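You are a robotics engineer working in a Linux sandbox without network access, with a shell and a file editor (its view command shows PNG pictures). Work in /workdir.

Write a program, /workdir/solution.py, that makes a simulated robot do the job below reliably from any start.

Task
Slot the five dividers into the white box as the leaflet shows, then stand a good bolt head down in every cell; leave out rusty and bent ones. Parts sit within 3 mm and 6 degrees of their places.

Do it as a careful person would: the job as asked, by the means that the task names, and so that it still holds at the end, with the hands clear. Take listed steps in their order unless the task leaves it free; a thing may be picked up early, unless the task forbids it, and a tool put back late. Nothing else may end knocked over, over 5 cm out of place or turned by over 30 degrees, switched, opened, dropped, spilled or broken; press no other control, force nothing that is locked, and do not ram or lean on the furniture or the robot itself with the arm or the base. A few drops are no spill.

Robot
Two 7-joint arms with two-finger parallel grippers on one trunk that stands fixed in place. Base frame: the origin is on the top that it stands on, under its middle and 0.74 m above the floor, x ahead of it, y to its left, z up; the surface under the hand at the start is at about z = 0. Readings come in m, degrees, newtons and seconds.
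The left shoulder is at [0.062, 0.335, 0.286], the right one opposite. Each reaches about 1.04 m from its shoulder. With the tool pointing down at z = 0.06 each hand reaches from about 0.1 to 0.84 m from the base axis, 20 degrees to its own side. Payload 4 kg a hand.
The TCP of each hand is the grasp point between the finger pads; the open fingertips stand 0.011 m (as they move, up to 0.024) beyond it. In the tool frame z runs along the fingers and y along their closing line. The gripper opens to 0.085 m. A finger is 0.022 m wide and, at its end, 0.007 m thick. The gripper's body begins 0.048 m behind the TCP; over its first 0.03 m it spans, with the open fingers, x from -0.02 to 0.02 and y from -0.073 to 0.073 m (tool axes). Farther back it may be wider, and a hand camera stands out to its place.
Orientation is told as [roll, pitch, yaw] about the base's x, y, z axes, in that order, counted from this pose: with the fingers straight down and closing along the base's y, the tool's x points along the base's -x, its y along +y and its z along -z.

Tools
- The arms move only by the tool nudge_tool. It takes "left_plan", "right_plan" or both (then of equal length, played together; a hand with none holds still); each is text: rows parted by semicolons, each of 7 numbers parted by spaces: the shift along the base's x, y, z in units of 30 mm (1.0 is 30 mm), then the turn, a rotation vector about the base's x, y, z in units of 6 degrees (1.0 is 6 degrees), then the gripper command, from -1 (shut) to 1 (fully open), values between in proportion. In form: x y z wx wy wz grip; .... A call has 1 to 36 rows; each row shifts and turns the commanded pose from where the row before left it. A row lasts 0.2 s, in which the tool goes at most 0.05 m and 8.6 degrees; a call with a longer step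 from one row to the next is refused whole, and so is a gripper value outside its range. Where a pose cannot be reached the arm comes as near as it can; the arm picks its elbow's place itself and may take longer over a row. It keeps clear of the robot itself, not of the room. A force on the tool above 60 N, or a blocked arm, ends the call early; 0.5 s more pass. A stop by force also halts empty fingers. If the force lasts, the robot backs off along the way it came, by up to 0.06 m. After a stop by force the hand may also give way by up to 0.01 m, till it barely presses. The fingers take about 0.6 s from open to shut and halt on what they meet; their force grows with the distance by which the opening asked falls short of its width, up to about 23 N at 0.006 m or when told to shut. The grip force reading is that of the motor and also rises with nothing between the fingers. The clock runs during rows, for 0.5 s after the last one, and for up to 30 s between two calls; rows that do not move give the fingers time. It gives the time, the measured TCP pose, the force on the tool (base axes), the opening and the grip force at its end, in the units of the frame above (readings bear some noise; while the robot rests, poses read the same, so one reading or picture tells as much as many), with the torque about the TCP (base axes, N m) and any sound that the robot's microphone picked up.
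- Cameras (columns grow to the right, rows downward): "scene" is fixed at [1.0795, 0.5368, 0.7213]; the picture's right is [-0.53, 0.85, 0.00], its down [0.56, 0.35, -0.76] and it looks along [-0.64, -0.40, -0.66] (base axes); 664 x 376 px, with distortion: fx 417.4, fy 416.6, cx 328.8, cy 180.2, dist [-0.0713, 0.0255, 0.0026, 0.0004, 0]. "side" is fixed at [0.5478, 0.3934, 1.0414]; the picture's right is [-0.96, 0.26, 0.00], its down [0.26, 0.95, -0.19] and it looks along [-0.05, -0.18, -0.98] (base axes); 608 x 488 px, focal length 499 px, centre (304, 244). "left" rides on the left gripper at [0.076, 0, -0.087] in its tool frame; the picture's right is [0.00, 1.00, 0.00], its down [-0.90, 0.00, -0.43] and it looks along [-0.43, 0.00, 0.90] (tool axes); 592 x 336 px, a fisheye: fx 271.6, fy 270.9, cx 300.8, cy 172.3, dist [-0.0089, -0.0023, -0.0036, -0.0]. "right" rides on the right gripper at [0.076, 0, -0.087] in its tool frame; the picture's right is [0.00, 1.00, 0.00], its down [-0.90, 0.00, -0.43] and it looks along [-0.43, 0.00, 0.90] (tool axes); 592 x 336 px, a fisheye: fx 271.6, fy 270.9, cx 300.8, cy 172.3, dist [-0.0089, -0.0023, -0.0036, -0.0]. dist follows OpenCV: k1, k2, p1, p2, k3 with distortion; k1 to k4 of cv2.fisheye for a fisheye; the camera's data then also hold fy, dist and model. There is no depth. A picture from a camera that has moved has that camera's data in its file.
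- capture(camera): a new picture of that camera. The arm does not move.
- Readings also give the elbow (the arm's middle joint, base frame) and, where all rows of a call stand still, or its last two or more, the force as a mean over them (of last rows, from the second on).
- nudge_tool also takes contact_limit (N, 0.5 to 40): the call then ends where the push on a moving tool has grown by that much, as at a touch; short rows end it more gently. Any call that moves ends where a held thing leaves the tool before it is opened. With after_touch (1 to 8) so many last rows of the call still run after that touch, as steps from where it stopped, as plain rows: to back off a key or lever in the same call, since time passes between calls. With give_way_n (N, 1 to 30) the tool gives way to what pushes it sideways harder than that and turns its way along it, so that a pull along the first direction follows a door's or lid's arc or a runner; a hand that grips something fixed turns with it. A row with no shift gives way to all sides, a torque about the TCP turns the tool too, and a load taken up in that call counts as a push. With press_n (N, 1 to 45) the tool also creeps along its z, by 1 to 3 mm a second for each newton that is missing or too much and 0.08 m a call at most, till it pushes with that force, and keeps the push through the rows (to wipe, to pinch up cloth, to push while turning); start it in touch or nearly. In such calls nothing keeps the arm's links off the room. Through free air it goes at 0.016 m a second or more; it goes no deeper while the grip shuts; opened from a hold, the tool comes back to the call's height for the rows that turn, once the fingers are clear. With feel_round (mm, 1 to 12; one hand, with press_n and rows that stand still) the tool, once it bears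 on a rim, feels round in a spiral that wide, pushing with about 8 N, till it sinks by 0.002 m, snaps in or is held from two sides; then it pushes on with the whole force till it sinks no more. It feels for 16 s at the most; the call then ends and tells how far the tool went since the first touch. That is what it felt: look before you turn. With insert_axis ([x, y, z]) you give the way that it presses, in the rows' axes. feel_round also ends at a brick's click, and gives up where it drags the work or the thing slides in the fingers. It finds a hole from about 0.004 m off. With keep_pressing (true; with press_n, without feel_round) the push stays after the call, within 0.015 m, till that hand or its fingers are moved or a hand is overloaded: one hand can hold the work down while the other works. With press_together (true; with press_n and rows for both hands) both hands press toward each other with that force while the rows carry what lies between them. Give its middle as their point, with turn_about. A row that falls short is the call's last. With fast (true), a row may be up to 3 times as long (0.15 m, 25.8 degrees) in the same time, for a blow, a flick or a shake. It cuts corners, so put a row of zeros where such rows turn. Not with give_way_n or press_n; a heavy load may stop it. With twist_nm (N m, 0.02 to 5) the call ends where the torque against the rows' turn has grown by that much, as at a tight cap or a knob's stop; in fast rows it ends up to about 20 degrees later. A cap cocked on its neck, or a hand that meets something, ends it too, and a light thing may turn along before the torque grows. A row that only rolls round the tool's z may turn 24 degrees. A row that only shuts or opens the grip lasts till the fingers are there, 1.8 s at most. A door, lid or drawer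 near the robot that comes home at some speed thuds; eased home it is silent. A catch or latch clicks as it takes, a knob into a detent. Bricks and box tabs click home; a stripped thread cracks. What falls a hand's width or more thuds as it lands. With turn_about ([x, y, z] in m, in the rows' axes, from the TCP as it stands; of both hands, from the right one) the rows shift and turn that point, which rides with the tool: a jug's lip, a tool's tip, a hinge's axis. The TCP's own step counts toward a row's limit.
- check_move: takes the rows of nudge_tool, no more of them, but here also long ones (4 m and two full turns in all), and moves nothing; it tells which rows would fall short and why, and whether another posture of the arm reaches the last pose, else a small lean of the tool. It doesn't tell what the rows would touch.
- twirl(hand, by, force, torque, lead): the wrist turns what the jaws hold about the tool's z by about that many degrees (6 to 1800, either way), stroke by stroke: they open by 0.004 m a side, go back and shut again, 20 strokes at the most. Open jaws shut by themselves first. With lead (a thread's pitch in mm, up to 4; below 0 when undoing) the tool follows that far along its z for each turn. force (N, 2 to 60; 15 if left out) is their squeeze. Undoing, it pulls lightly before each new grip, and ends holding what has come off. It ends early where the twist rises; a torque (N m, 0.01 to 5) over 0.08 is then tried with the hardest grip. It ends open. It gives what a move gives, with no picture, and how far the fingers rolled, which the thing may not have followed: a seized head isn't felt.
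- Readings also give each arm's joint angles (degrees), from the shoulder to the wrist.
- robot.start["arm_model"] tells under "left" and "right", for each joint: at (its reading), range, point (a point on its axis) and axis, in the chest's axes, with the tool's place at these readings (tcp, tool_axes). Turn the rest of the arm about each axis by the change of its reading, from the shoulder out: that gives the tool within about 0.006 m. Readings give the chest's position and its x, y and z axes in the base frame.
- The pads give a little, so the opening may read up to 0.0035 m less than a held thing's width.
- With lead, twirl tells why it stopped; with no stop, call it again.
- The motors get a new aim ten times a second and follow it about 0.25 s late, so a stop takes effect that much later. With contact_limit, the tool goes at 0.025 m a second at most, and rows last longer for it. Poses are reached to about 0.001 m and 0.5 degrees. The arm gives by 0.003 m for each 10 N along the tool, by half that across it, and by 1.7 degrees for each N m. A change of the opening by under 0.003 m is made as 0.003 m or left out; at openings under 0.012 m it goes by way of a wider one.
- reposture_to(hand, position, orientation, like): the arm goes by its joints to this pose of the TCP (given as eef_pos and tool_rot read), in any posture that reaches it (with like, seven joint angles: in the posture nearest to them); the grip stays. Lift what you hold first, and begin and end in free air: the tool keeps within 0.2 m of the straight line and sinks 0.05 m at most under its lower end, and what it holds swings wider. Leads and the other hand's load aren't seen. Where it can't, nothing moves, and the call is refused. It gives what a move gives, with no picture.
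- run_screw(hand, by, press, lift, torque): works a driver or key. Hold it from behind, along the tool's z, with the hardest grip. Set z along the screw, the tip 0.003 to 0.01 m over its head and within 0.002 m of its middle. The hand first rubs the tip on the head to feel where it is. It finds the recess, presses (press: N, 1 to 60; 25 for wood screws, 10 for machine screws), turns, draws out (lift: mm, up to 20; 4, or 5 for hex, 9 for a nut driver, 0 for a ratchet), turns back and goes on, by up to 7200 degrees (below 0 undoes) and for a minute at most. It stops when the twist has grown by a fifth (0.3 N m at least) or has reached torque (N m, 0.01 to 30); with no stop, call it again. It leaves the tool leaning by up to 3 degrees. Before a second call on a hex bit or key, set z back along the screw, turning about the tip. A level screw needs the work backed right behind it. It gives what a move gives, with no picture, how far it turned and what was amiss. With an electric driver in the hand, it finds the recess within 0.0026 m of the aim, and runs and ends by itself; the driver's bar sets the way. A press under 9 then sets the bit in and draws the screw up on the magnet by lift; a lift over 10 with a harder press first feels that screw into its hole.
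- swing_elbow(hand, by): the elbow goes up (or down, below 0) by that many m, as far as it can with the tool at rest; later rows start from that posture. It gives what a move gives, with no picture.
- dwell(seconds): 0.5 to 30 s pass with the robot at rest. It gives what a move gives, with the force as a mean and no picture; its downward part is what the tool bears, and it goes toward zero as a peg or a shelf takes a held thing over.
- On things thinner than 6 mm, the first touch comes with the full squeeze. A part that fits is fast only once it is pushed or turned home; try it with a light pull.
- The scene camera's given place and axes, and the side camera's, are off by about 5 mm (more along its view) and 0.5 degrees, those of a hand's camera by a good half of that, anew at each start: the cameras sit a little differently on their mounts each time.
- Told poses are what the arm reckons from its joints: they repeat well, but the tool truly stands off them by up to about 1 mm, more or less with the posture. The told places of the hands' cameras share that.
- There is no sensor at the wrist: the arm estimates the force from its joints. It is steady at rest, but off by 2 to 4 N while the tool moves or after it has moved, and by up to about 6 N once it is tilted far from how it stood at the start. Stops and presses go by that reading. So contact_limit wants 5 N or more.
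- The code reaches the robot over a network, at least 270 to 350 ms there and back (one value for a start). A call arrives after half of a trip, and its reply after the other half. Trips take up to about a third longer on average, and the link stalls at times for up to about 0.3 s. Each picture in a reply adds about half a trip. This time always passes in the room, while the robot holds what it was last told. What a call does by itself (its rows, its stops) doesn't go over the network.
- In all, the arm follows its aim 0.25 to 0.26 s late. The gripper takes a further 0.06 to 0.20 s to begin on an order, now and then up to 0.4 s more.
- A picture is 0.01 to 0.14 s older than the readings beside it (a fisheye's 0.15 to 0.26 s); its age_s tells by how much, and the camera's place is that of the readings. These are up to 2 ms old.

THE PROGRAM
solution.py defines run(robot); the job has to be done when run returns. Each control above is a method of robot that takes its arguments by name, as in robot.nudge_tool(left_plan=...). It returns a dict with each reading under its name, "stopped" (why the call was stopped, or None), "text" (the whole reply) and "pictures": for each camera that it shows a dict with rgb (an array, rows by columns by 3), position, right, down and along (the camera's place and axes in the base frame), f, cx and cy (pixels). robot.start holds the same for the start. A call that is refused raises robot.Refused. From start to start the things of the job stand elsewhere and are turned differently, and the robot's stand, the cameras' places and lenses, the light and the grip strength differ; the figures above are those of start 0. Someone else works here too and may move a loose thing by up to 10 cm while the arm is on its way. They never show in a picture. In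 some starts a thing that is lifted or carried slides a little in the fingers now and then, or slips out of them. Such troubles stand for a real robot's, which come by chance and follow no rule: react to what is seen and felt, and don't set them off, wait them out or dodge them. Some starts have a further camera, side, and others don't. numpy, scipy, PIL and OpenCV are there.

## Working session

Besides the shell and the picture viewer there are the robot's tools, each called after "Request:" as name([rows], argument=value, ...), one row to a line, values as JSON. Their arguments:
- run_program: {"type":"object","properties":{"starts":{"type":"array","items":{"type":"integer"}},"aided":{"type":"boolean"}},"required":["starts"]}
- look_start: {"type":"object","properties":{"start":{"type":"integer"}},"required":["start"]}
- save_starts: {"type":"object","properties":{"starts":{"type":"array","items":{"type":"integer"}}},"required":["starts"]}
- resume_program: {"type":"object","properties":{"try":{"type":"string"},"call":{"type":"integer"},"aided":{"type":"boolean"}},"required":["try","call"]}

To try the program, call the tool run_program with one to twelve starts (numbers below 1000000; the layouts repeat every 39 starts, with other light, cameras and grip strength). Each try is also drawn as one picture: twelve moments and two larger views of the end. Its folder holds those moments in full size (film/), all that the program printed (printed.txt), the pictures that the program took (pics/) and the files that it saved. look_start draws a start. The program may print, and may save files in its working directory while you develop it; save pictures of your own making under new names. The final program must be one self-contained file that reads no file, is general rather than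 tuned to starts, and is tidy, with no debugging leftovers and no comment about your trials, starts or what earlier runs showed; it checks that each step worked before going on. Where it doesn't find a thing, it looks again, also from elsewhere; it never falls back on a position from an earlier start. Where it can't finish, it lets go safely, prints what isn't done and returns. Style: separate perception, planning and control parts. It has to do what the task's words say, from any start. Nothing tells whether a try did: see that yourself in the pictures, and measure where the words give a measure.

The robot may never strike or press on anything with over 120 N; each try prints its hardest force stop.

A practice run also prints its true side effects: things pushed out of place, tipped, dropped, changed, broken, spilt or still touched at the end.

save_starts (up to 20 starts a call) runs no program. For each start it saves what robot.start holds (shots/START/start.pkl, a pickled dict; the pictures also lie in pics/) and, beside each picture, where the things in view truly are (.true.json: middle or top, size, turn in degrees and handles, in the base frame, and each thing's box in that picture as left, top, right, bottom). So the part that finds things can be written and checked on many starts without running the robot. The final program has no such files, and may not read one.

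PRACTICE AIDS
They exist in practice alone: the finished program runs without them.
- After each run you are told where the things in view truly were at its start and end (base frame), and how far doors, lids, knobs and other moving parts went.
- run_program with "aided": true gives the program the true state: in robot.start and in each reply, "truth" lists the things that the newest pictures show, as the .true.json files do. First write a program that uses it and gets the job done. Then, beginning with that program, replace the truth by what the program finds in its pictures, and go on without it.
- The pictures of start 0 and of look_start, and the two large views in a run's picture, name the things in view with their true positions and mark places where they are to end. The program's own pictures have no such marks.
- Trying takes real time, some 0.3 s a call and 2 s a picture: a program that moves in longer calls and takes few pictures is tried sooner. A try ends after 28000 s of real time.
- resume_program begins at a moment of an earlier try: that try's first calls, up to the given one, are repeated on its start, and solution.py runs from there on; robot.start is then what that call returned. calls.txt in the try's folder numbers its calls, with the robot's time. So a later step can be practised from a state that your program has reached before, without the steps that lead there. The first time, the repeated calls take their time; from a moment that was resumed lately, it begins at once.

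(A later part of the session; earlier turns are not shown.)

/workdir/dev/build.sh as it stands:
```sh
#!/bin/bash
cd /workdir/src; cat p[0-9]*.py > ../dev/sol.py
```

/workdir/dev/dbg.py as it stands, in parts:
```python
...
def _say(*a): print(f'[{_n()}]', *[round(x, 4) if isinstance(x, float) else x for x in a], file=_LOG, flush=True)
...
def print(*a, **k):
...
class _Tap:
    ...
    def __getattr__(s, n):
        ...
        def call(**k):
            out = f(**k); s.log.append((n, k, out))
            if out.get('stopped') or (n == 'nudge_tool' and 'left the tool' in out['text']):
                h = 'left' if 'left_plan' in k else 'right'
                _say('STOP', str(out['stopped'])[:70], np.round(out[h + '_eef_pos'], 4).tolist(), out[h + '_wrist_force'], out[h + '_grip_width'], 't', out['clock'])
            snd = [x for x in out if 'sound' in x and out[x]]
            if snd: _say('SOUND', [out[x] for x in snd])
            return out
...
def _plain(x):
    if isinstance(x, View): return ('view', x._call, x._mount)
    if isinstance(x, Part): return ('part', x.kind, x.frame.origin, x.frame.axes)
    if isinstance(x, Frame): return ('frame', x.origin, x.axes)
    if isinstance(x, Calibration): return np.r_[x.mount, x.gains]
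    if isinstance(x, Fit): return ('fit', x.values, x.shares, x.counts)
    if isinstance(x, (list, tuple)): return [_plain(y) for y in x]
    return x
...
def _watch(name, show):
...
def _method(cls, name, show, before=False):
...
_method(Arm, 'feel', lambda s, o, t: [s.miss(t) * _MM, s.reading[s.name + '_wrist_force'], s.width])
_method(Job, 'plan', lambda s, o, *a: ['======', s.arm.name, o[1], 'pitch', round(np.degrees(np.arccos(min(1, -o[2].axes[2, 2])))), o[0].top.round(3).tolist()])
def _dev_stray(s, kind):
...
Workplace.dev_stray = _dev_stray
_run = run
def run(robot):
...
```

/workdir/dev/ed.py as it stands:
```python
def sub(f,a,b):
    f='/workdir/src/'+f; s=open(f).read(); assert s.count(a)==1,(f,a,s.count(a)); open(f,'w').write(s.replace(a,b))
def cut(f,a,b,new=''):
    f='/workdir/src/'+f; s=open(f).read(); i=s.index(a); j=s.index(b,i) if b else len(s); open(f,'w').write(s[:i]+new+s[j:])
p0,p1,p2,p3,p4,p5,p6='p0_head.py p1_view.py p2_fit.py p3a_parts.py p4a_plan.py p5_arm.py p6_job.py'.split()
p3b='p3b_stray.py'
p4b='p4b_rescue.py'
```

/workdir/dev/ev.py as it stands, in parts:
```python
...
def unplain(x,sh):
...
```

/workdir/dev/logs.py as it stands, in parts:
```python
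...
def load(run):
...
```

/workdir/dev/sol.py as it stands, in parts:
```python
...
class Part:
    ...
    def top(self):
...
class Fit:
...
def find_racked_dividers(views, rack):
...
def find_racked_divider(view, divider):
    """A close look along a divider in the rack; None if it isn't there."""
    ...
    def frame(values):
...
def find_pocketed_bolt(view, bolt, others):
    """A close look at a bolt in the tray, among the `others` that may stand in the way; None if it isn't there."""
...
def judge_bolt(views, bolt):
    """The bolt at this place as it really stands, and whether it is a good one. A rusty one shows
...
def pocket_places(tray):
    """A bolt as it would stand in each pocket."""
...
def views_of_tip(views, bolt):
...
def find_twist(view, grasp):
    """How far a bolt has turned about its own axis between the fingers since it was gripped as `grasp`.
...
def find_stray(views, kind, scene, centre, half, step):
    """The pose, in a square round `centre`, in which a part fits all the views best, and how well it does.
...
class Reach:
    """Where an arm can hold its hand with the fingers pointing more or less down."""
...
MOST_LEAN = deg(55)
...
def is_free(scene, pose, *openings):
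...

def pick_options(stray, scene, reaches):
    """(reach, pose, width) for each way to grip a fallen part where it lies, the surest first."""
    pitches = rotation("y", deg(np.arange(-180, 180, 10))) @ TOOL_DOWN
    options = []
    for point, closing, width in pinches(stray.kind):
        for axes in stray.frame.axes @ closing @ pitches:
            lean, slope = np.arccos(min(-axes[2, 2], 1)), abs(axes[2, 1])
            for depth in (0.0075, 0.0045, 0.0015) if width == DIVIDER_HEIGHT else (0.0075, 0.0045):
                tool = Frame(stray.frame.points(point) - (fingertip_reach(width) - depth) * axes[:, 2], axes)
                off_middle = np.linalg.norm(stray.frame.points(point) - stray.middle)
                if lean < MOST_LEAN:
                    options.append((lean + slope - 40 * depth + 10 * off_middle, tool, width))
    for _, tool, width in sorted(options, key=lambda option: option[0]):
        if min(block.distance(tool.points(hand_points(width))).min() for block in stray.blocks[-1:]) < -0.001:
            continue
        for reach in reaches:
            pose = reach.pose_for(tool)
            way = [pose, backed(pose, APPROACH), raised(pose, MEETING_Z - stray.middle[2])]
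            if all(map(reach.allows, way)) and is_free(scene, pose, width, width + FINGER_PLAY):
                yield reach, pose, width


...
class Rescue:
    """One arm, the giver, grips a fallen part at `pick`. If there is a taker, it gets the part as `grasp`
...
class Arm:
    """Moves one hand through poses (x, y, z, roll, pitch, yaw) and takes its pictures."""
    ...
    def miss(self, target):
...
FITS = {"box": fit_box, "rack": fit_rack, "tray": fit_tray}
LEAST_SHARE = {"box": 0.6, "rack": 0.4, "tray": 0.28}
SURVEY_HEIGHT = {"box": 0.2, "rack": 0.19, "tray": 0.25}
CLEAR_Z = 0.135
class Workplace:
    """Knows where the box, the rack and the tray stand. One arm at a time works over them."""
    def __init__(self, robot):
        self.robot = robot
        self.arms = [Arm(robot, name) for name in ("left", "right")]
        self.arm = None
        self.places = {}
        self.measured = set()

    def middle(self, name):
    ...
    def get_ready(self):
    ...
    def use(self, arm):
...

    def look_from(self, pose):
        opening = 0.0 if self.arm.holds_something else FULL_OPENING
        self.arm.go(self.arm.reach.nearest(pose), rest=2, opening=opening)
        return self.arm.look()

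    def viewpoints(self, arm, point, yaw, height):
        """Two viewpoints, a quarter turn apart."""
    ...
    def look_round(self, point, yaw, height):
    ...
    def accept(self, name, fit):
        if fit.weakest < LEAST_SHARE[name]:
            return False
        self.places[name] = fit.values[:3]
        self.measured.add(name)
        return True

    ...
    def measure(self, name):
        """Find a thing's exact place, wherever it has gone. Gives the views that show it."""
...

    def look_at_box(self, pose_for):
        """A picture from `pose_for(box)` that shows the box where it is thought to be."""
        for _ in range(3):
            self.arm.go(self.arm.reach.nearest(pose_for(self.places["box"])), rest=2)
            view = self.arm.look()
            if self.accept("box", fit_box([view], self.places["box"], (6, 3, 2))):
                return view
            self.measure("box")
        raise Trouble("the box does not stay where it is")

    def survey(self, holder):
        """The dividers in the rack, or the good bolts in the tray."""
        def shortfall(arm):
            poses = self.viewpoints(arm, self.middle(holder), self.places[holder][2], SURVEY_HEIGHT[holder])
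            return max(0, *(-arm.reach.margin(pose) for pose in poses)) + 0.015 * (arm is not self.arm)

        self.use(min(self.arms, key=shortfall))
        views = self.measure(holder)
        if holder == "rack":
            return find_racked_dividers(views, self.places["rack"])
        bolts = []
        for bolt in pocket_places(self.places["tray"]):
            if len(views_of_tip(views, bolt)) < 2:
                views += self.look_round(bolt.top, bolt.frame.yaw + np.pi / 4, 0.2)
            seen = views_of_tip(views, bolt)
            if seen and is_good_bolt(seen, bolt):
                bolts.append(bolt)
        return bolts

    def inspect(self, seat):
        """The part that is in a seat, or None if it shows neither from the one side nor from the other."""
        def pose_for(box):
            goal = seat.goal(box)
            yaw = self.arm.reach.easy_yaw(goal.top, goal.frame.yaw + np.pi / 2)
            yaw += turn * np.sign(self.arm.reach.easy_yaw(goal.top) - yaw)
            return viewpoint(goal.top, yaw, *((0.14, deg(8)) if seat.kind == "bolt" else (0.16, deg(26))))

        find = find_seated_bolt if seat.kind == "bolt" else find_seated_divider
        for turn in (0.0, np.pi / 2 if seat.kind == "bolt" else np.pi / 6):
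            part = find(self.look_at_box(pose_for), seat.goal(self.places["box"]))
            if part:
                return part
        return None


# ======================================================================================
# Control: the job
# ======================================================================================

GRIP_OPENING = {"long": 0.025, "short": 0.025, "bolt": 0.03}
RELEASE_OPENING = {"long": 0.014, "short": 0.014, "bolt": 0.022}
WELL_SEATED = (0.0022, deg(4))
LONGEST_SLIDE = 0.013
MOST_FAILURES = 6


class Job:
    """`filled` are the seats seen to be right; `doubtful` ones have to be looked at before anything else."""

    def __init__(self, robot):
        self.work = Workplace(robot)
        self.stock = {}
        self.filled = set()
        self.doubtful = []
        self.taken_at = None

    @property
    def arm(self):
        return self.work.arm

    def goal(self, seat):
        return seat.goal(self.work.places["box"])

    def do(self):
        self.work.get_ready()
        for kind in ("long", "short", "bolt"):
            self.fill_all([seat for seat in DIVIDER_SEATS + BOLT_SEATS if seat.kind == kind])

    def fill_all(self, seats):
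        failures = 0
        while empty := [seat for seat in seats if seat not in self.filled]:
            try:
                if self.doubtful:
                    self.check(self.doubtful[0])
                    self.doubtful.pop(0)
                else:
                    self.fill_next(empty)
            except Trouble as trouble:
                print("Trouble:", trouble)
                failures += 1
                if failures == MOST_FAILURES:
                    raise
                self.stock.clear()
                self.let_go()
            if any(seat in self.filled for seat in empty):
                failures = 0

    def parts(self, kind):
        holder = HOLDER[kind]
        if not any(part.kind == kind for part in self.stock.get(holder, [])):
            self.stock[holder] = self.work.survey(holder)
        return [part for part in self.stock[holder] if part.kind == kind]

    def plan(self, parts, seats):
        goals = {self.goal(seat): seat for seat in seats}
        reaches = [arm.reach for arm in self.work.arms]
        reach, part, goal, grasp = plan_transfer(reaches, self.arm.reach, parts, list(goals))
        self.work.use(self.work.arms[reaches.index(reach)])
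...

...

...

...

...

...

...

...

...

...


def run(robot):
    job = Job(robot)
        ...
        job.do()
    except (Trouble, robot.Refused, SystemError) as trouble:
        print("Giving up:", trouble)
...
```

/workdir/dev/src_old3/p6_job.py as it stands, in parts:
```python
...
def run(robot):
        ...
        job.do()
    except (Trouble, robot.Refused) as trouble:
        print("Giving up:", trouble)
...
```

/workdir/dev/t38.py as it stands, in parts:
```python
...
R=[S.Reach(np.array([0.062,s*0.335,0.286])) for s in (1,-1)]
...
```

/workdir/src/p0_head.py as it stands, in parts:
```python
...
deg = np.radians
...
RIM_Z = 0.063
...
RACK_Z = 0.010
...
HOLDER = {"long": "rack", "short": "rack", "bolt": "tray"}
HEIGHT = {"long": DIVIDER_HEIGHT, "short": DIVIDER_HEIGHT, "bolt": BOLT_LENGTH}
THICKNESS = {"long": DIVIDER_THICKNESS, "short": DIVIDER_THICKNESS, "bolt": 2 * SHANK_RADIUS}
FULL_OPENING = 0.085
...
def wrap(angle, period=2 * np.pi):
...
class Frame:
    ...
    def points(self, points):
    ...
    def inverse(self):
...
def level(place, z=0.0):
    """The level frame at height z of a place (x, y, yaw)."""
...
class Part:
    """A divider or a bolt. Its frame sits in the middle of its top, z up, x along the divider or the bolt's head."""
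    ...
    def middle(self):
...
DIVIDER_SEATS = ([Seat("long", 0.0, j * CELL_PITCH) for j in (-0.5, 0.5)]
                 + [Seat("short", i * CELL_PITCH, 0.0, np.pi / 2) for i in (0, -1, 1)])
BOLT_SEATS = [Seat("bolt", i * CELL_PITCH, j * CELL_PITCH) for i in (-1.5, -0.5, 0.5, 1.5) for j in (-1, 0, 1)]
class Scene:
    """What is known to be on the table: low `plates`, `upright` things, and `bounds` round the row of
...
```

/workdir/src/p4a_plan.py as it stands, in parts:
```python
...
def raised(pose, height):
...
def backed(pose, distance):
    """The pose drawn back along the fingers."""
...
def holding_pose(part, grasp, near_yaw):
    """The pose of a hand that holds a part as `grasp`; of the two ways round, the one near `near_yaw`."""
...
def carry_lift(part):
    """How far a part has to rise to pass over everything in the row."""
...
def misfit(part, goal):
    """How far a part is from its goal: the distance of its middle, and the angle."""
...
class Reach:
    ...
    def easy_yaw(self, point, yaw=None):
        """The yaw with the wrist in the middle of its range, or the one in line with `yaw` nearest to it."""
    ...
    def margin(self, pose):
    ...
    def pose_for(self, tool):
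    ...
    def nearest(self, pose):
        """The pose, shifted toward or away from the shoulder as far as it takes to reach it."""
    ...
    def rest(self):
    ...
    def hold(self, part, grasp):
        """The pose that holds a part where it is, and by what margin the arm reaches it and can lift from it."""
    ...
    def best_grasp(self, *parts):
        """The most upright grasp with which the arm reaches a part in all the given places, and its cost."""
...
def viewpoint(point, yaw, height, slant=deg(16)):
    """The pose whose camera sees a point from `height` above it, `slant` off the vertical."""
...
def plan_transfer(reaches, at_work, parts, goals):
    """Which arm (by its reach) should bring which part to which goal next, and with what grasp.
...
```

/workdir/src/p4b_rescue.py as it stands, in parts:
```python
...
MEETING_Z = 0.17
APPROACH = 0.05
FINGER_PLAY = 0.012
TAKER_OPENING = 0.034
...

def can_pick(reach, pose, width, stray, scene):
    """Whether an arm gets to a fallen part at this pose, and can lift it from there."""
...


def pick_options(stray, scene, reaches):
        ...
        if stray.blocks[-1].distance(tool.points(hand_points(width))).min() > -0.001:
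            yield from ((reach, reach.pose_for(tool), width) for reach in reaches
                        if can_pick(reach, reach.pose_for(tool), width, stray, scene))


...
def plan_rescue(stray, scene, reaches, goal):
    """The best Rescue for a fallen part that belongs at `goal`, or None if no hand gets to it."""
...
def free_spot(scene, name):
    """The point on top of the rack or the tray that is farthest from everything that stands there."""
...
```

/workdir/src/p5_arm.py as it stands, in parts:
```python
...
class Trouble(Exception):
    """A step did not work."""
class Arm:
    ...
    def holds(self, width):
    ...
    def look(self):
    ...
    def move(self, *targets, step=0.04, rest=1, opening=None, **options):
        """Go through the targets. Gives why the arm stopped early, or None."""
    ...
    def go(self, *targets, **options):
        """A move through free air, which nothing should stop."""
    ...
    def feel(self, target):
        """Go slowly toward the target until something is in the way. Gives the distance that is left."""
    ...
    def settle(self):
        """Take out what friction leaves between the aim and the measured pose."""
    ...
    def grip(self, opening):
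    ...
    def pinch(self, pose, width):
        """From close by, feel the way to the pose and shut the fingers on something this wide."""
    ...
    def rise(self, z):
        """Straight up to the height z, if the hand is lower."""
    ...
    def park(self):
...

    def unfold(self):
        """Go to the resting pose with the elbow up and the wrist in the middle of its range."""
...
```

```bash
cd /workdir; grep -h "accept \(tray\|rack\)" runs/009_*/log.txt | sed 's/^\[[0-9]*\] *accept //' | sort | cut -c1-110; sed -n 10,24p runs/009_start18/log.txt | cut -c1-160
```

```text
rack False [0.6941, 0.1691, -0.0008] [0.23 0.29] [100 120]
rack True [0.4467, -0.1338, 1.4304] [0.77 0.9 ] [100 120]
rack True [0.4742, -0.1528, 1.5939] [0.86 0.83] [100 120]
rack True [0.5003, -0.1971, 1.7208] [0.77 0.83] [100 120]
rack True [0.519, -0.1668, 1.5483] [0.84 0.77] [100 120]
rack True [0.7227, 0.1671, -0.0303] [0.75 0.85] [100 120]
rack True [0.7228, 0.1672, -0.0335] [1.   0.88] [100 120]
rack True [0.7273, 0.1504, -0.0084] [0.6  0.82] [100 120]
rack True [0.73, 0.1701, -0.0018] [0.98 0.73] [100 120]
rack True [0.7302, 0.1696, -0.0033] [0.8  0.82] [100 120]
rack True [0.7336, 0.148, 0.1321] [0.76 0.84] [100 120]
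rack True [0.7424, 0.164, 0.0345] [1.   0.94] [100 120]
rack True [0.7424, 0.165, 0.0359] [0.61 0.92] [100 120]
rack True [0.7428, 0.1684, 0.113] [0.81 0.86] [100 120]
rack True [0.7439, 0.173, 0.0861] [0.54 0.79] [ 80 120]
rack True [0.7483, 0.1656, -0.0574] [0.8  0.88] [100 120]
rack True [0.7484, 0.1654, -0.0523] [0.81 0.72] [100 120]
rack True [0.7485, 0.1654, -0.0498] [0.98 0.72] [100 120]
tray False [0.2803, 0.1694, 0.0059] [0.26 0.65 0.74] [152 100 360]
tray False [0.5203, 0.2693, 1.571] [0.26 0.65 0.69] [152 100 360]
tray False [0.5203, 0.2695, 1.5715] [0.28 0.56 0.71] [152 100 360]
tray True [0.2795, 0.1697, 0.0004] [0.33 0.77 0.8 ] [152 100 360]
tray True [0.2798, 0.1695, -0.0078] [0.43 0.79 0.84] [152 100 360]
tray True [0.2799, 0.1699, -0.0001] [0.59 0.67 0.96] [152 100 360]
tray True [0.28, 0.1696, -0.0077] [0.42 0.76 0.81] [152 100 360]
tray True [0.2801, 0.1699, -0.0011] [0.51 0.88 0.94] [152 100 360]
tray True [0.2802, 0.1693, -0.0] [0.42 0.76 0.79] [152 100 360]
tray True [0.2802, 0.1693, 0.0007] [0.49 0.79 0.84] [152 100 360]
tray True [0.2803, 0.1693, 0.0047] [0.64 0.63 0.74] [152 100 360]
tray True [0.2803, 0.1699, 0.0026] [0.55 0.68 0.74] [152 100 360]
tray True [0.2804, 0.1681, -0.0041] [0.3  0.67 0.77] [152 100 360]
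tray True [0.2804, 0.1699, -0.0064] [0.62 0.84 0.91] [152 100 360]
tray True [0.2804, 0.1702, -0.006] [0.62 0.88 0.94] [152 100 360]
tray True [0.2808, 0.1685, -0.0082] [0.53 0.75 0.93] [152 100 360]
tray True [0.2809, 0.1688, -0.0081] [0.62 0.82 0.81] [152 100 360]
tray True [0.4698, 0.3198, 1.5721] [0.64 0.75 0.74] [152 100 360]
tray True [0.4702, 0.3202, 1.5742] [0.56 0.83 0.83] [152 100 360]
tray True [0.4703, 0.3202, 1.5741] [0.61 0.7  0.78] [152 100 360]
tray True [0.4703, 0.3203, 1.5743] [0.51 0.81 0.94] [152 100 360]
tray True [0.4705, 0.3203, 1.5745] [0.59 0.82 0.89] [152 100 360]
tray True [0.5192, 0.2695, 1.5715] [0.65 0.8  0.78] [152 100 360]
tray True [0.5202, 0.2693, 1.5716] [0.43 0.64 0.71] [152 100 360]
[26]   find_racked_dividers ['long', 'long', 'short', 'short', 'short']
[26]   survey rack left 5
[26]   plan ====== left long divider at (+0, +16) mm from the box's middle pitch 5 [0.746, 0.13, 0.06]
[28]   find_racked_divider [ 0.   -0.55  0.    0.    0.   -0.01]
[33]   feel [ 0.24 -0.98 -0.26  0.1  -0.1   0.01] [-1.5, 0.3, 2.6] 0.0248
[37]   accept box True [0.5245, 0.1691, 0.0039] [1. 1.] [75 54]
[40]   feel [-0.15 -0.06 -1.26  0.3   0.    0.13] [-1.1, -0.4, 5.1] 0.003
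[44]   accept box True [0.5248, 0.1696, 0.0067] [1. 1.] [94 65]
[44]   find_seated_divider [0.   0.   0.61 0.   0.31 0.  ]
[44]   plan ====== left long divider at (+0, -16) mm from the box's middle pitch 10 [0.744, 0.094, 0.06]
[46]   find_racked_divider [ 0.   -0.01  0.    0.    0.    0.01]
[49]   feel [-0.2  -0.06  0.55  0.2   0.   -0.2 ] [-0.6, -0.7, 3.3] 0.0248
[53]   accept box True [0.525, 0.1691, 0.006] [0.99 0.99] [72 75]
[56]   feel [-0.16  0.06 -0.75  0.   -0.4  -0.06] [-1.6, 0.2, 5.8] 0.003
[60]   accept box True [0.5244, 0.1694, 0.0076] [1. 1.] [74 42]
```

```bash
cd /workdir/dev; cat > e2.py <<'EOF'
from ed import *
sub(p5,'''    def unfold(self):''','''    def withdraw(self):
        """Back along the fingers, and on to the resting pose."""
        self.move(backed(self.aim, 2 * APPROACH), step=0.02, rest=0)
        self.move(self.reach.rest())

    def unfold(self):''')
sub(p6,'''LEAST_SHARE = {"box": 0.6, "rack": 0.4, "tray": 0.28}
''','''LEAST_SHARES = {"box": (0.6, 0.6), "rack": (0.5, 0.35), "tray": (0.5, 0.18)}
LEAST_MERIT = (0.2, 0.35)
''')
sub(p6,'''        if fit.weakest < LEAST_SHARE[name]:
''','''        if np.less((fit.share, fit.weakest), LEAST_SHARES[name]).any():
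''')
sub(p6,'''        self.arm = None
        self.places = {}
        self.measured = set()
''','''        self.reaches = [arm.reach for arm in self.arms]
        self.arm = None
        self.places = {}
        self.measured = set()
        self.rejects = None
        self.searches = 0

    def arm_with(self, reach):
        return self.arms[self.reaches.index(reach)]

    @property
    def other_arm(self):
        return self.arms[self.arm is self.arms[0]]
''')
sub(p6,'''    def look_from(self, pose):''','''    def use_best(self, poses_for):
        """Go on with the arm that best reaches the poses `poses_for(arm)`."""
        def shortfall(arm):
            return max(0, *(-arm.reach.margin(pose) for pose in poses_for(arm))) + 0.015 * (arm is not self.arm)
        self.use(min(self.arms, key=shortfall))

    def look_from(self, pose):''')
cut(p6,"    def survey(self, holder):","    def inspect(self",'''    def survey(self, holder):
        """The dividers in the rack, or the good bolts in the tray."""
        self.use_best(lambda arm: self.viewpoints(arm, self.middle(holder), self.places[holder][2], 0.2))
        views = self.measure(holder)
        if holder == "rack":
            return find_racked_dividers(views, self.places["rack"])
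        verdicts = []
        for bolt in pocket_places(self.places["tray"]):
            if len(views_of_tip(views, bolt)) < 2:
                views += self.look_round(bolt.top, bolt.frame.yaw + np.pi / 4, 0.2)
            seen = views_of_tip(views, bolt)
            verdicts.append(judge_bolt(seen, bolt) if seen else (bolt, False))
        if self.rejects is None:
            self.rejects = [bolt for bolt, good in verdicts if not good]
        return [bolt for bolt, good in verdicts if good]

    def look_all_round(self, point, height):
        """Four views of a point from above the row, each time from somewhat other sides."""
        def poses_for(arm):
            easy = arm.reach.easy_yaw(target)
            turns = np.clip(np.sort(wrap(box.yaw + sides - easy)), -deg(160), deg(160))
            return [viewpoint(target, easy + turn, height, deg(33)) for turn in turns]

        box = level(self.places["box"])
        target = box.points(np.clip(box.inverse().points(point), (-1, -0.08, RIM_Z), (1, 0.08, RIM_Z)))
        sides = deg([45, 135, 225, 315]) + deg(20) * np.sin(self.searches)
        self.searches += 1
        self.use_best(poses_for)
        return [self.look_from(pose) for pose in poses_for(self.arm)]

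    def find_fallen(self, kind, scene, name):
        """A part that lies loose on or near the rack, the box or the tray, or None."""
        point = self.middle(name)
        for height, half, step, least in zip((0.25, 0.18), (0.2, 0.09), (0.003, 0.0015), LEAST_MERIT):
            stray, merit = find_stray(self.look_all_round(point, height), kind, scene, point, half, step)
            if merit < least:
                return None
            point = stray.middle
        return stray

''')
cut(p6,"class Job:","def run(robot)",'''class Job:
    """`filled` are the seats seen to be right; `doubtful` ones have to be looked at before anything else.
    `way_back` are two poses, one over the other, that lead to where the part in hand can be set down."""

    def __init__(self, robot):
        self.work = Workplace(robot)
        self.stock = {}
        self.tried = []
        self.filled = set()
        self.doubtful = []
        self.searched = False
        self.way_back = None

    @property
    def arm(self):
        return self.work.arm

    def goal(self, seat):
        return seat.goal(self.work.places["box"])

    def do(self):
        self.work.get_ready()
        for kind in ("long", "short", "bolt"):
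            self.fill_all([seat for seat in DIVIDER_SEATS + BOLT_SEATS if seat.kind == kind])

    def fill_all(self, seats):
        failures = 0
        while empty := [seat for seat in seats if seat not in self.filled]:
            try:
                if self.doubtful:
                    self.check(self.doubtful[0])
                    self.doubtful.pop(0)
                else:
                    self.fill_next(empty)
            except Trouble as trouble:
                print("Trouble:", trouble)
                failures += 1
                if failures == MOST_FAILURES:
                    raise
                self.stock.clear()
                self.searched = False
                self.let_go()
            if any(seat in self.filled for seat in empty):
                failures = 0

    def parts(self, kind):
        """The parts of a kind that stand in their holder, but for those that could not be taken from it."""
        def usable():
            return [part for part in self.stock.get(HOLDER[kind], []) if part.kind == kind
                    and sum(np.linalg.norm(part.top - top) < 0.01 for top in self.tried) < MOST_TRIES]

        if not usable():
            self.stock[HOLDER[kind]] = self.work.survey(HOLDER[kind])
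        return usable()

    def fill_next(self, seats):
        kind = seats[0].kind
        parts = self.parts(kind)
        if len(parts) < len(seats) and not (parts and self.searched):
            self.searched = True
            self.recover(seats, can_wait=kind == "bolt" and bool(parts))
            if not parts and not self.doubtful:
                raise Trouble(f"no part is left for the {seats[0]}")
            return
        goals = {self.goal(seat): seat for seat in seats}
        reach, part, goal, grasp = plan_transfer(self.work.reaches, self.arm.reach, parts, list(goals))
        self.work.use(self.work.arm_with(reach))
        self.stock[HOLDER[kind]].remove(part)
        self.tried.append(part.top)
        self.take(self.approach(part, grasp), grasp)
        self.put(goals[goal], grasp)

    def check(self, seat):
        """Look at a seat, and set its part again while that sits badly."""
        self.filled.discard(seat)
        for _ in range(4):
            part = self.work.inspect(seat)
            if part is None:
                return
            if np.less_equal(misfit(part, self.goal(seat)), WELL_SEATED).all():
                self.filled.add(seat)
                return
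            print(f"The {seat} sits badly; setting it again.")
            grasp = self.arm.reach.best_grasp(part)[0]
            self.arm.go(raised(self.arm.reach.hold(part, grasp)[0], 0.04), opening=RELEASE_OPENING[seat.kind])
            self.take(part, grasp)
            self.put(seat, grasp)
        raise Trouble(f"the {seat} does not stay in its place")

    def approach(self, part, grasp):
        """Hover over a part in its holder and see where exactly it is."""
        pose = self.arm.reach.hold(part, grasp)[0]
        self.arm.go(raised(pose, 0.04 if part.kind == "bolt" else 0.075), rest=2, opening=GRIP_OPENING[part.kind])
        view = self.arm.look()
        if part.kind == "bolt":
            found = find_pocketed_bolt(view, part, self.stock["tray"])
        else:
            found = find_racked_divider(view, part)
        if not found:
            raise Trouble(f"a part is no longer where it was in the {HOLDER[part.kind]}")
        return found

    def take(self, part, grasp):
        pose = holding_pose(part, grasp, self.arm.aim[5])
        self.way_back = raised(pose, carry_lift(part)), raised(pose, -0.001)
        self.arm.go(raised(pose, 0.02))
        self.arm.pinch(pose, THICKNESS[part.kind])
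        self.arm.go(raised(pose, 0.02), self.way_back[0], step=0.02, rest=0)

    def hover(self, seat, grasp):
        """The pose that holds a part over its seat."""
        return raised(self.arm.reach.hold(self.goal(seat), grasp)[0], carry_lift(self.goal(seat)))

    def put(self, seat, grasp):
        if seat not in self.doubtful:
            self.doubtful.append(seat)
        for shift in (0.0, 0.0025, -0.0025):
            view = self.work.look_at_box(lambda: self.hover(seat, grasp))
            held = grasp @ level((0, 0, find_twist(view, grasp)) if seat.kind == "bolt" else (shift, 0, 0))
            if self.lower(seat.kind, holding_pose(self.goal(seat), held, self.arm.aim[5])) < LONGEST_SLIDE:
                self.arm.grip(RELEASE_OPENING[seat.kind])
                self.arm.rise(CLEAR_Z)
                return
            print(f"The {seat} caught on its way in.")
            self.arm.rise(self.hover(seat, grasp)[2])
        raise Trouble(f"the {seat} does not go in")

    def lower(self, kind, pose):
        """Bring the held part straight down until it stands on something. Gives the height that is left."""
        self.arm.go(raised(pose, HEIGHT[kind] + 0.009), step=0.02)
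        self.arm.settle()
        left = self.arm.feel(raised(pose, -0.001))
        if not self.arm.holds(THICKNESS[kind]):
            raise Trouble("the part has left the fingers")
        return left

    def scene(self):
        bolts = self.stock.get("tray", pocket_places(self.work.places["tray"])) + (self.work.rejects or [])
        parts = self.stock.get("rack", []) + bolts + [self.goal(seat) for seat in self.filled]
        return Scene(self.work.places, parts, [reach.shoulder for reach in self.work.reaches])

    def recover(self, seats, can_wait):
        """Look for a part that is missing and bring it to a seat. If it `can_wait` till its neighbours in the
        holder are out of the way, look only in the box, where it would be in the way itself."""
        kind, scene = seats[0].kind, self.scene()
        for name in ["box"] if can_wait else sorted(FITS, key=lambda name: name != HOLDER[kind]):
            stray = self.work.find_fallen(kind, scene, name)
            rescue = stray and plan_rescue(stray, scene, self.work.reaches, self.goal(seats[0]))
            if rescue:
                print(f"Picking up a fallen part near the {name}.")
                self.lift(stray, rescue, free_spot(scene, HOLDER[kind]))
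                self.arm.go(raised(self.hover(seats[0], rescue.grasp), 0.05), rest=0)
                self.put(seats[0], rescue.grasp)
                return

    def lift(self, stray, rescue, spot):
        """Get a fallen part into the grasp that was planned; if that fails, it is to be set down at `spot`."""
        arm = self.work.arm_with(rescue.reach)
        if rescue.meeting and None in [arm.calibration for arm in self.work.arms]:
            self.work.use(next(arm for arm in self.work.arms if arm.calibration is None))
        self.work.use(arm)
        down = rescue.pick + np.r_[spot - stray.middle, 0, 0, 0]
        self.way_back = raised(down, MEETING_Z - spot[2]), down
        near = backed(rescue.pick, APPROACH)
        arm.go(raised(near, 0.09), near, backed(rescue.pick, 0.025), step=0.03, opening=rescue.width + FINGER_PLAY)
        arm.pinch(rescue.pick, rescue.width)
        arm.go(raised(rescue.pick, 0.02), raised(rescue.pick, MEETING_Z - stray.middle[2]), step=0.02, rest=0)
        if not rescue.grasp:
            raise Trouble("the fallen part cannot be turned upright from where it lay")
        if rescue.meeting:
            self.hand_over(stray.kind, rescue)
        upright = Part(stray.kind, level((*spot[:2], self.arm.reach.easy_yaw(spot)), RACK_Z + HEIGHT[stray.kind]))
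        down = self.arm.reach.hold(upright, rescue.grasp)[0]
        self.way_back = raised(down, carry_lift(upright)), down

    def hand_over(self, kind, rescue):
        giver, taker = self.arm, self.work.other_arm
        offer, take = rescue.meeting
        giver.go(offer, step=0.03)
        try:
            taker.go(backed(take, 2.5 * APPROACH), backed(take, 0.025), step=0.03, opening=TAKER_OPENING)
            taker.pinch(take, THICKNESS[kind])
        except Trouble:
            taker.withdraw()
            raise
        self.work.arm = taker
        giver.grip(rescue.width + FINGER_PLAY)
        giver.withdraw()

    def let_go(self):
        """Set down what the hand still holds, and lift the hand clear."""
        if self.arm.holds_something:
            above, down = self.way_back
            self.arm.rise(above[2])
            self.arm.move(above)
            self.arm.feel(down)
            self.arm.grip(min(self.arm.width + FINGER_PLAY, FULL_OPENING))
        self.arm.rise(CLEAR_Z)

    def finish(self):
        if self.arm:
            self.let_go()
            self.arm.park()
        for seat in DIVIDER_SEATS + BOLT_SEATS:
            if seat not in self.filled:
                print("Not done:", seat)
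        if len(self.filled) == len(DIVIDER_SEATS + BOLT_SEATS):
            print("All five dividers and twelve bolts are in place.")


''')
sub(p6,"MOST_FAILURES = 6\n","MOST_TRIES = 3\nMOST_FAILURES = 8\n")
sub(p6,"(Trouble, robot.Refused, SystemError)","(Trouble, robot.Refused)")
sub(p6,'''    def look_at_box(self, pose_for):
        """A picture from `pose_for(box)` that shows the box where it is thought to be."""
        for _ in range(3):
            self.arm.go(self.arm.reach.nearest(pose_for(self.places["box"])), rest=2)
''','''    def look_at_box(self, pose):
        """A picture from `pose()`, which follows the box, that shows the box where it is thought to be."""
        for _ in range(3):
            self.arm.go(self.arm.reach.nearest(pose()), rest=2)
''')
sub(p6,'''        def pose_for(box):
            goal = seat.goal(box)
''','''        def pose():
            goal = seat.goal(self.places["box"])
''')
sub(p6,"find(self.look_at_box(pose_for), seat.goal","find(self.look_at_box(pose), seat.goal")
EOF
python3 e2.py; ./build.sh; python3 -c "import sol"; grep -n "truth" -r *.py | head; python3 - <<'EOF'
import pickle,glob
for r in sorted(glob.glob('/workdir/runs/*/log.pkl')):
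    L=pickle.load(open(r,'rb'))
    if 'truth' in L[0][2]:
        print(r); print(L[0][2]['truth'][:3]); break
EOF
```

```text
t21.py:2:from truth import truth
t21.py:9:    RK[run]=(vs,rk); f=S.fit_rack(vs,rk); dv,bo=truth(int(run[9:])); out=[]
t5.py:2:from truth import *
t5.py:4:    V=startviews(S,s); dv,bo=truth(s)
t7.py:2:from truth import truth
t7.py:7:    dv,bo=truth(s)
t9.py:2:from truth import truth
t9.py:7:    dv,bo=truth(s)
truth.py:3:def truth(s):Traceback (most recent call last):
  File "<stdin>", line 4, in <module>
IndexError: tuple index out of range
```

```bash
cd /workdir/dev; cat > e3.py <<'EOF'
from ed import *
sub(p6,'''            self.recover(seats, can_wait=kind == "bolt" and bool(parts))
            if not parts and not self.doubtful:
                raise Trouble(f"no part is left for the {seats[0]}")
            return
''','''            if not self.recover(seats, can_wait=kind == "bolt" and bool(parts)):
                self.doubtful += seats
                if not parts:
                    raise Trouble(f"no part is left for the {seats[0]}")
            return
''')
sub(p6,'''                self.put(seats[0], rescue.grasp)
                return
''','''                self.put(seats[0], rescue.grasp)
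                return True
        return False
''')
EOF
python3 e3.py; ./build.sh; python3 - <<'EOF'
import pickle,glob
for r in sorted(glob.glob('/workdir/runs/*/log.pkl')):
    L=pickle.load(open(r,'rb'))
    try:
        if 'truth' in L[0][2]:
            print(r); print(L[0][2]['truth'][:3]); break
    except Exception: pass
EOF
python3 -c "
import json;d=json.load(open('/workdir/shots/0/pics/000_scene.true.json'));print(str(d)[:1500])"; cat ev.py
```

```text
{'time_s': 0.0, 'things': [{'name': 'short divider', 'centre': [0.758, 0.243, 0.036], 'size': [0.101, 0.003, 0.048], 'yaw': 179.0, 'tilt': 0, 'foot_top_z': [0.012, 0.06], 'box': [273, 279, 309, 333]}, {'name': 'short divider', 'centre': [0.758, 0.207, 0.036], 'size': [0.101, 0.003, 0.048], 'yaw': 179.0, 'tilt': 0, 'foot_top_z': [0.012, 0.06], 'box': [257, 271, 294, 323]}, {'name': 'short divider', 'centre': [0.757, 0.171, 0.036], 'size': [0.101, 0.003, 0.048], 'yaw': 179.0, 'tilt': 0, 'foot_top_z': [0.012, 0.06], 'box': [242, 263, 280, 313]}, {'name': 'long divider', 'centre': [0.757, 0.135, 0.036], 'size': [0.134, 0.003, 0.048], 'yaw': 179.0, 'tilt': 0, 'foot_top_z': [0.012, 0.06], 'box': [221, 250, 271, 312]}, {'name': 'long divider', 'centre': [0.756, 0.099, 0.036], 'size': [0.134, 0.003, 0.048], 'yaw': 179.0, 'tilt': 0, 'foot_top_z': [0.012, 0.06], 'box': [208, 243, 257, 302]}, {'name': 'bright long bolt', 'centre': [0.372, 0.22, 0.046], 'size': [0.026, 0.012, 0.068], 'yaw': 169.0, 'tilt': 0, 'foot_top_z': [0.012, 0.08], 'box': [372, 169, 382, 192]}, {'name': 'bright long bolt', 'centre': [0.28, 0.22, 0.046], 'size': [0.026, 0.012, 0.068], 'yaw': 162.0, 'tilt': 0, 'foot_top_z': [0.012, 0.08], 'box': [388, 149, 398, 172]}, {'name': 'bright long bolt', 'centre': [0.234, 0.22, 0.046], 'size': [0.026, 0.012,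 0.068], 'yaw': 170.0, 'tilt': 0, 'foot_top_z': [0.012, 0.08], 'box': [396, 141, 405, 162]}, {'name': 'bright long bolt', 'centre': [0.188, 0.22, 0.046], 'size': [0.026, 0
from logs import *
import os
def unplain(x,sh):
    if isinstance(x,tuple) and x and isinstance(x[0],str):
        if x[0]=='view': return view(sh[x[1]],x[2]) if x[1] in sh else None
        if x[0]=='part': return S.Part(x[1],S.Frame(x[2],x[3]))
        if x[0]=='frame': return S.Frame(x[1],x[2])
        if x[0]=='fit': return S.Fit(*x[1:])
    if isinstance(x,list): return [unplain(y,sh) for y in x]
    return x
def events(run,*names,L=None):
    L=L or load(run); sh={s[0]:s for s in shots(L)}
    for n,i,a,o in pickle.load(open(f'/workdir/runs/{run}/ev.pkl','rb')):
        if n in names: yield n,i,unplain(a,sh),unplain(o,sh)
def raw(run,*names):
    """(name, call, shot, mount, other args, out) without building views"""
    L=load(run); sh={s[0]:s for s in shots(L)}
    return [(n,i,sh[a[0][1]],a[0][2],a[1:],o) for n,i,a,o in pickle.load(open(f'/workdir/runs/{run}/ev.pkl','rb')) if n in names]
MM=np.array([1e3,1e3,1e3,57.3,57.3,57.3])
def rel(a,b):
    if a is None: return None
    r=b.frame.inverse()@a.frame; r=r@S.level((0,0,S.wrap(r.yaw,np.pi)-r.yaw))
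    return np.r_[r.origin,S.Rotation.from_matrix(r.axes).as_rotvec()]*MM
np.set_printoptions(precision=1,suppress=True,linewidth=200)
def label(im,t):
    im=np.ascontiguousarray(im); cv2.putText(im,t,(3,12),0,0.45,(255,255,0),1); return im
```

```bash
cd /workdir/dev; python3 - <<'EOF'
s=open('dbg.py').read()
i=s.index("_method(Job, 'plan'"); j=s.index("_run = run")
s=s[:i]+'''_watch('plan_transfer', lambda o, *a: ['======', 'left' if o[0].shoulder[1] > 0 else 'right', o[2].top.round(3).tolist(), 'pitch', round(np.degrees(np.arccos(min(1, -o[3].axes[2, 2])))), o[1].top.round(3).tolist()])
_si = Scene.__init__
def _scene_init(s, places, parts, shoulders):
    _si(s, places, parts, shoulders); s._args = (dict(places), parts, shoulders)
Scene.__init__ = _scene_init
def _truth(p):
    things = [t for _, _, r in _T['tap'].log[-8:] for t in r.get('truth', [])]
    if not things: return ''
    t = min(things, key=lambda t: np.linalg.norm(np.array(t['centre']) - p))
    return f"TRUE {t['name']} {t['centre']} yaw {t['yaw']} tilt {t['tilt']}"
def _desc(p): return [(p.middle * 1e3).round(1), 'tilt', round(np.degrees(np.arccos(np.clip(p.frame.axes[2, 2], -1, 1)))), 'x', p.frame.axes[:, 0], 'z', p.frame.axes[:, 2]]
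_watch('find_stray', lambda o, v, k, sc, c, h, st: [k, h, 'merit', round(o[1], 2), *_desc(o[0]), _truth(o[0].middle)])
_watch('plan_rescue', lambda o, *a: [None] if o is None else ['left' if o.reach.shoulder[1] > 0 else 'right', o.pick * _MM, o.width, 'grasp' if o.grasp else 'LIFT ONLY', o.meeting and (np.array(o.meeting) * _MM).round().tolist()])
_method(Arm, 'pinch', lambda s, o, *a: [s.name, s.width, s.reading[s.name + '_wrist_force'], s.miss(s.aim) * _MM])
_method(Job, 'hand_over', lambda s, o, *a: ['done', s.arm.width])
'''+s[j:]
s=s.replace("    if isinstance(x, Fit):","    if isinstance(x, Scene): return ('scene', x._args[0], _plain(x._args[1]), x._args[2])\n    if isinstance(x, Reach): return ('reach', x.shoulder)\n    if isinstance(x, Rescue): return None\n    if isinstance(x, Fit):")
s=s.replace("out[h + '_grip_width'], 't', out['clock'])","out[h + '_grip_width'], 't', out['clock'])\n            elif n == 'nudge_tool' and 'short' in out['text'].lower().replace('short divider', ''): _say('SHORT', out['text'][:200].replace(chr(10), ' '))")
open('dbg.py','w').write(s)
s=open('ev.py').read()
s=s.replace("        if x[0]=='fit'","        if x[0]=='scene': return S.Scene(x[1],unplain(x[2],sh),x[3])\n        if x[0]=='reach': return S.Reach(x[1])\n        if x[0]=='fit'")
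open('ev.py','w').write(s)
EOF
cat > inj.py <<'EOF'

# ---- development only: let parts fall on purpose, to practise picking them up
_P = {'long': 0.25, 'short': 0.25, 'bolt': 0.17}; _WINDOW = (0.6, 3.5); _DROP = []
_take = Job.take; _send0 = Arm._send; _pinch0 = Arm.pinch
def _take1(s, part, grasp):
    _T.setdefault('rng', np.random.default_rng(int(s.work.robot.start['pictures']['scene']['rgb'].sum())))
    _T['arm'] = _T['rng'].random() < _P[part.kind] and s.tried and np.linalg.norm(s.tried[-1] - part.top) < 0.01
    _take(s, part, grasp)
def _pinch1(s, *a):
    _pinch0(s, *a)
    if _T.pop('arm', None): _DROP[:] = [s.reading['clock'] + 0.3 + _T['rng'].uniform(*_WINDOW)]
def _send1(s, rows, **o):
    if _DROP and s.holds_something:
        k = max(int((_DROP[0] - s.reading['clock'] - 0.35) / 0.2), 0)
        if k < len(rows) or 'contact_limit' in o:
            _DROP.clear(); k = 0 if 'contact_limit' in o else k
            g = 2 * (s.width + 0.008) / 0.085 - 1; R = _T['rng']
            nudge = np.r_[R.normal(size=2) * 0.15, 0.1, R.uniform(-0.25, 0.25, 2), 0]
            last = [np.array(r.split(), float)[:6] * 0.8 + nudge for r in (rows[k:k + 2] + ['0 0 0 0 0 0 0'] * 2)[:2]]
            text = [' '.join(f'{v:.3f}' for v in [*r, g]) for r in last]
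            _send0(s, rows[:k] + text + [f'0 0 0.1 0 0 0 {g:.3f}'] * 2 + ['0 0 0 0 0 0 -1'] * 2)
            _say('INJECTED', s.pose * _MM)
            return 'injected drop'
    elif _DROP: _DROP.clear()
    return _send0(s, rows, **o)
Job.take = _take1; Arm.pinch = _pinch1; Arm._send = _send1
EOF
./build.sh; cat sol.py dbg.py inj.py > ../solution.py; cd /tmp && python3 -c "
import sys; sys.path.insert(0,'/workdir'); import solution"; cd /workdir/dev; sed -i 's/r.giver/r.reach/' t38.py; python3 t38.py | cut -c1-200
```

```text
A bolt [424.  85.   6.] 0.2s (0, array([425.,  71.,  25.,   0.,   0., -86.]), [[378.0, 193.0, 174.0, 0.0, 45.0, -270.0], [378.0, 139.0, 200.0, 0.0, -45.0, -270.0]])
A bolt [385. 148.  29.] 0.1s (0, array([ 385.,  150.,   45.,    0.,    0., -289.]), [[378.0, 183.0, 180.0, -0.0, 45.0, -270.0], [378.0, 139.0, 200.0, 0.0, -45.0, -270.0]])
A bolt [129. 231.   6.] 0.1s (1, array([ 130.,  226.,   25.,   -0.,  -10., -252.]), [[378.0, 153.0, 181.0, -0.0, -50.0, -270.0], [378.0, 202.0, 198.0, -0.0, -50.0, -90.0]])
A bolt [226. 239.  29.] 0.1s (1, array([226., 237.,  45.,   0.,  -0., -76.]), [[378.0, 156.0, 180.0, 0.0, 45.0, -90.0], [378.0, 200.0, 200.0, -0.0, -45.0, -90.0]])
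A bolt [249.  99.  29.] 0.1s (0, array([ 247.,   98.,   45.,    0.,    0., -161.]), [[378.0, 183.0, 180.0, -0.0, 45.0, -270.0], [378.0, 139.0, 200.0, 0.0, -45.0, -270.0]])
A short [742. 189.  27.] 0.4s (0, array([ 706.,  191.,   46.,    0.,   10., -183.]), [[638.0, 200.0, 181.0, 45.0, 11.0, -215.0], [642.0, 147.0, 193.0, 46.0, 7.0, -32.0]])
A short [741. 210.  27.] 0.7s (0, array([710., 228.,  46.,  -0., -10., -31.]), [[638.0, 200.0, 181.0, -45.0, -11.0, -35.0], [642.0, 147.0, 193.0, 46.0, 7.0, -32.0]])
A short [743. 142.  27.] 0.7s (0, array([ 707.,  138.,   46.,    0.,  -10., -355.]), [[638.0, 200.0, 181.0, -45.0, -11.0, -35.0], [642.0, 147.0, 193.0, 46.0, 7.0, -32.0]])
B bolt [493. 359.  29.] 0.1s (0, array([493., 357.,  45.,   0.,   0., -84.]), [[520.0, 283.0, 180.0, -0.0, 45.0, -270.0], [520.0, 240.0, 200.0, 0.0, -45.0, -270.0]])
B bolt [625. 257.   6.] 2.8s None
B bolt [498. 383.  29.] 0.2s (0, array([509., 374.,  48.,   0.,   0., -39.]), [[520.0, 294.0, 174.0, -0.0, 45.0, -270.0], [520.0, 240.0, 200.0, 0.0, -45.0, -270.0]])
B bolt [518. 379.  29.] 0.1s (0, array([ 516.,  379.,   45.,    0.,    0., -176.]), [[520.0, 283.0, 180.0, 0.0, 45.0, -270.0], [520.0, 240.0, 200.0, 0.0, -45.0, -270.0]])
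B bolt [476. 372.  29.] 0.1s (0, array([476., 370.,  45.,   0.,   0., -86.]), [[520.0, 283.0, 180.0, 0.0, 45.0, -270.0], [520.0, 240.0, 200.0, 0.0, -45.0, -270.0]])
B short [ 551. -171.   27.] 0.6s (0, array([ 544., -139.,   46.,    0.,    0.,  -79.]), [[491.0, -147.0, 174.0, -42.0, -17.0, -378.0], [513.0, -192.0, 192.0, 45.0, 0.0, -0.0]])
B short [ 562. -171.   27.] 0.6s (1, array([ 573., -140.,   46.,    0.,    0., -110.]), [[549.0, -193.0, 174.0, -42.0, -17.0, -198.0], [527.0, -148.0, 192.0, 45.0, 0.0, -180.0]])
B short [ 523. -170.   27.] 0.6s (1, array([ 519., -202.,   46.,    0.,    0.,  -97.]), [[491.0, -115.0, 174.0, -42.0, 17.0, -162.0], [513.0, -70.0, 192.0, -45.0, 0.0, -360.0]])
C bolt [522. 428.  29.] 0.1s (0, array([522., 430.,  45.,  -0.,   0., -87.]), [[470.0, 333.0, 180.0, 0.0, -45.0, -90.0], [470.0, 290.0, 200.0, 0.0, -45.0, -270.0]])
C bolt [554. 469.   6.] 0.1s (0, array([ 552.,  469.,   25.,    0.,    0., -193.]), [[470.0, 335.0, 182.0, -0.0, 45.0, -270.0], [470.0, 290.0, 200.0, 0.0, -45.0, -270.0]])
C bolt [584. 349.   6.] 2.9s (0, array([ 583.,  364.,   25.,  -10.,    0., -276.]), None)
C bolt [406. 239.  29.] 0.1s (1, array([408., 238.,  45.,   0.,   0., -28.]), [[470.0, 307.0, 180.0, 0.0, 45.0, -90.0], [470.0, 351.0, 200.0, -0.0, -45.0, -90.0]])
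C bolt [514. 281.  29.] 3.1s None
C short [ 479. -138.   27.] 0.8s (0, array([ 481., -106.,   46.,    0.,    0.,  -94.]), [[417.0, -110.0, 174.0, -42.0, -17.0, -378.0], [440.0, -156.0, 192.0, 45.0, 0.0, 0.0]])
C short [ 455. -135.   27.] 1.4s (0, array([ 431., -157.,   46.,    0.,    0., -317.]), [[417.0, -110.0, 174.0, -42.0, -17.0, -378.0], [440.0, -156.0, 192.0, 45.0, 0.0, 0.0]])
C short [ 459. -135.   27.] 0.9s (0, array([ 476., -108.,   46.,    0.,    0., -123.]), [[417.0, -110.0, 174.0, -42.0, -17.0, -378.0], [440.0, -156.0, 192.0, 45.0, 0.0, 0.0]])/workdir/dev/sol.py:1156: UserWarning: Gimbal lock detected. Setting third angle to zero since it is not possible to uniquely determine all angles.
  pick = reach.pose_for(stray.frame @ grasp.inverse())
```

```bash
cd /workdir/dev; cat > e4.py <<'EOF'
from ed import *
cut(p4b,"def can_pick","def pick_options",'''def picks(reaches, tool, width, stray, scene):
    """(reach, pose, width) for each arm that gets to a fallen part with the tool at this frame, and can lift it."""
    if -tool.axes[2, 2] > np.cos(MOST_LEAN):
        for reach in reaches:
            pose = reach.pose_for(tool)
            way = [pose, backed(pose, APPROACH), raised(pose, MEETING_Z - stray.middle[2])]
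            if all(map(reach.allows, way)) and is_free(scene, pose, width, width + FINGER_PLAY):
                yield reach, pose, width


''')
sub(p4b,'''            yield from ((reach, reach.pose_for(tool), width) for reach in reaches
                        if can_pick(reach, reach.pose_for(tool), width, stray, scene))
''','''            yield from picks(reaches, tool, width, stray, scene)
''')
sub(p4b,'''            pick = reach.pose_for(stray.frame @ grasp.inverse())
            if can_pick(reach, pick, THICKNESS[stray.kind], stray, scene):
                return Rescue(reach, pick, THICKNESS[stray.kind], grasp)
''','''            for pick in picks([reach], stray.frame @ grasp.inverse(), THICKNESS[stray.kind], stray, scene):
                return Rescue(*pick, grasp)
''')
sub(p4b,'''    """(reach, pose, width) for each way to grip a fallen part where it lies, the surest first."""''','''    """All the `picks` for a fallen part, the surest first."""''')
EOF
python3 e4.py; ./build.sh; cat sol.py dbg.py > ../solution.py; python3 t38.py | cut -c1-90 | head -8
```

```text
A bolt [424.  85.   6.] 0.2s (0, array([425.,  71.,  25.,   0.,   0., -86.]), [[378.0, 193
A bolt [385. 148.  29.] 0.1s (0, array([ 385.,  150.,   45.,    0.,    0., -289.]), [[378.
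A bolt [129. 231.   6.] 0.1s (1, array([ 130.,  226.,   25.,   -0.,  -10., -252.]), [[378.
A bolt [226. 239.  29.] 0.1s (1, array([226., 237.,  45.,   0.,  -0., -76.]), [[378.0, 156
A bolt [249.  99.  29.] 0.1s (0, array([ 247.,   98.,   45.,    0.,    0., -161.]), [[378.
A short [742. 189.  27.] 0.4s (0, array([ 706.,  191.,   46.,    0.,   10., -183.]), [[638
A short [741. 210.  27.] 0.7s (0, array([710., 228.,  46.,  -0., -10., -31.]), [[638.0, 20
A short [743. 142.  27.] 0.7s (0, array([ 707.,  138.,   46.,    0.,  -10., -355.]), [[638
```

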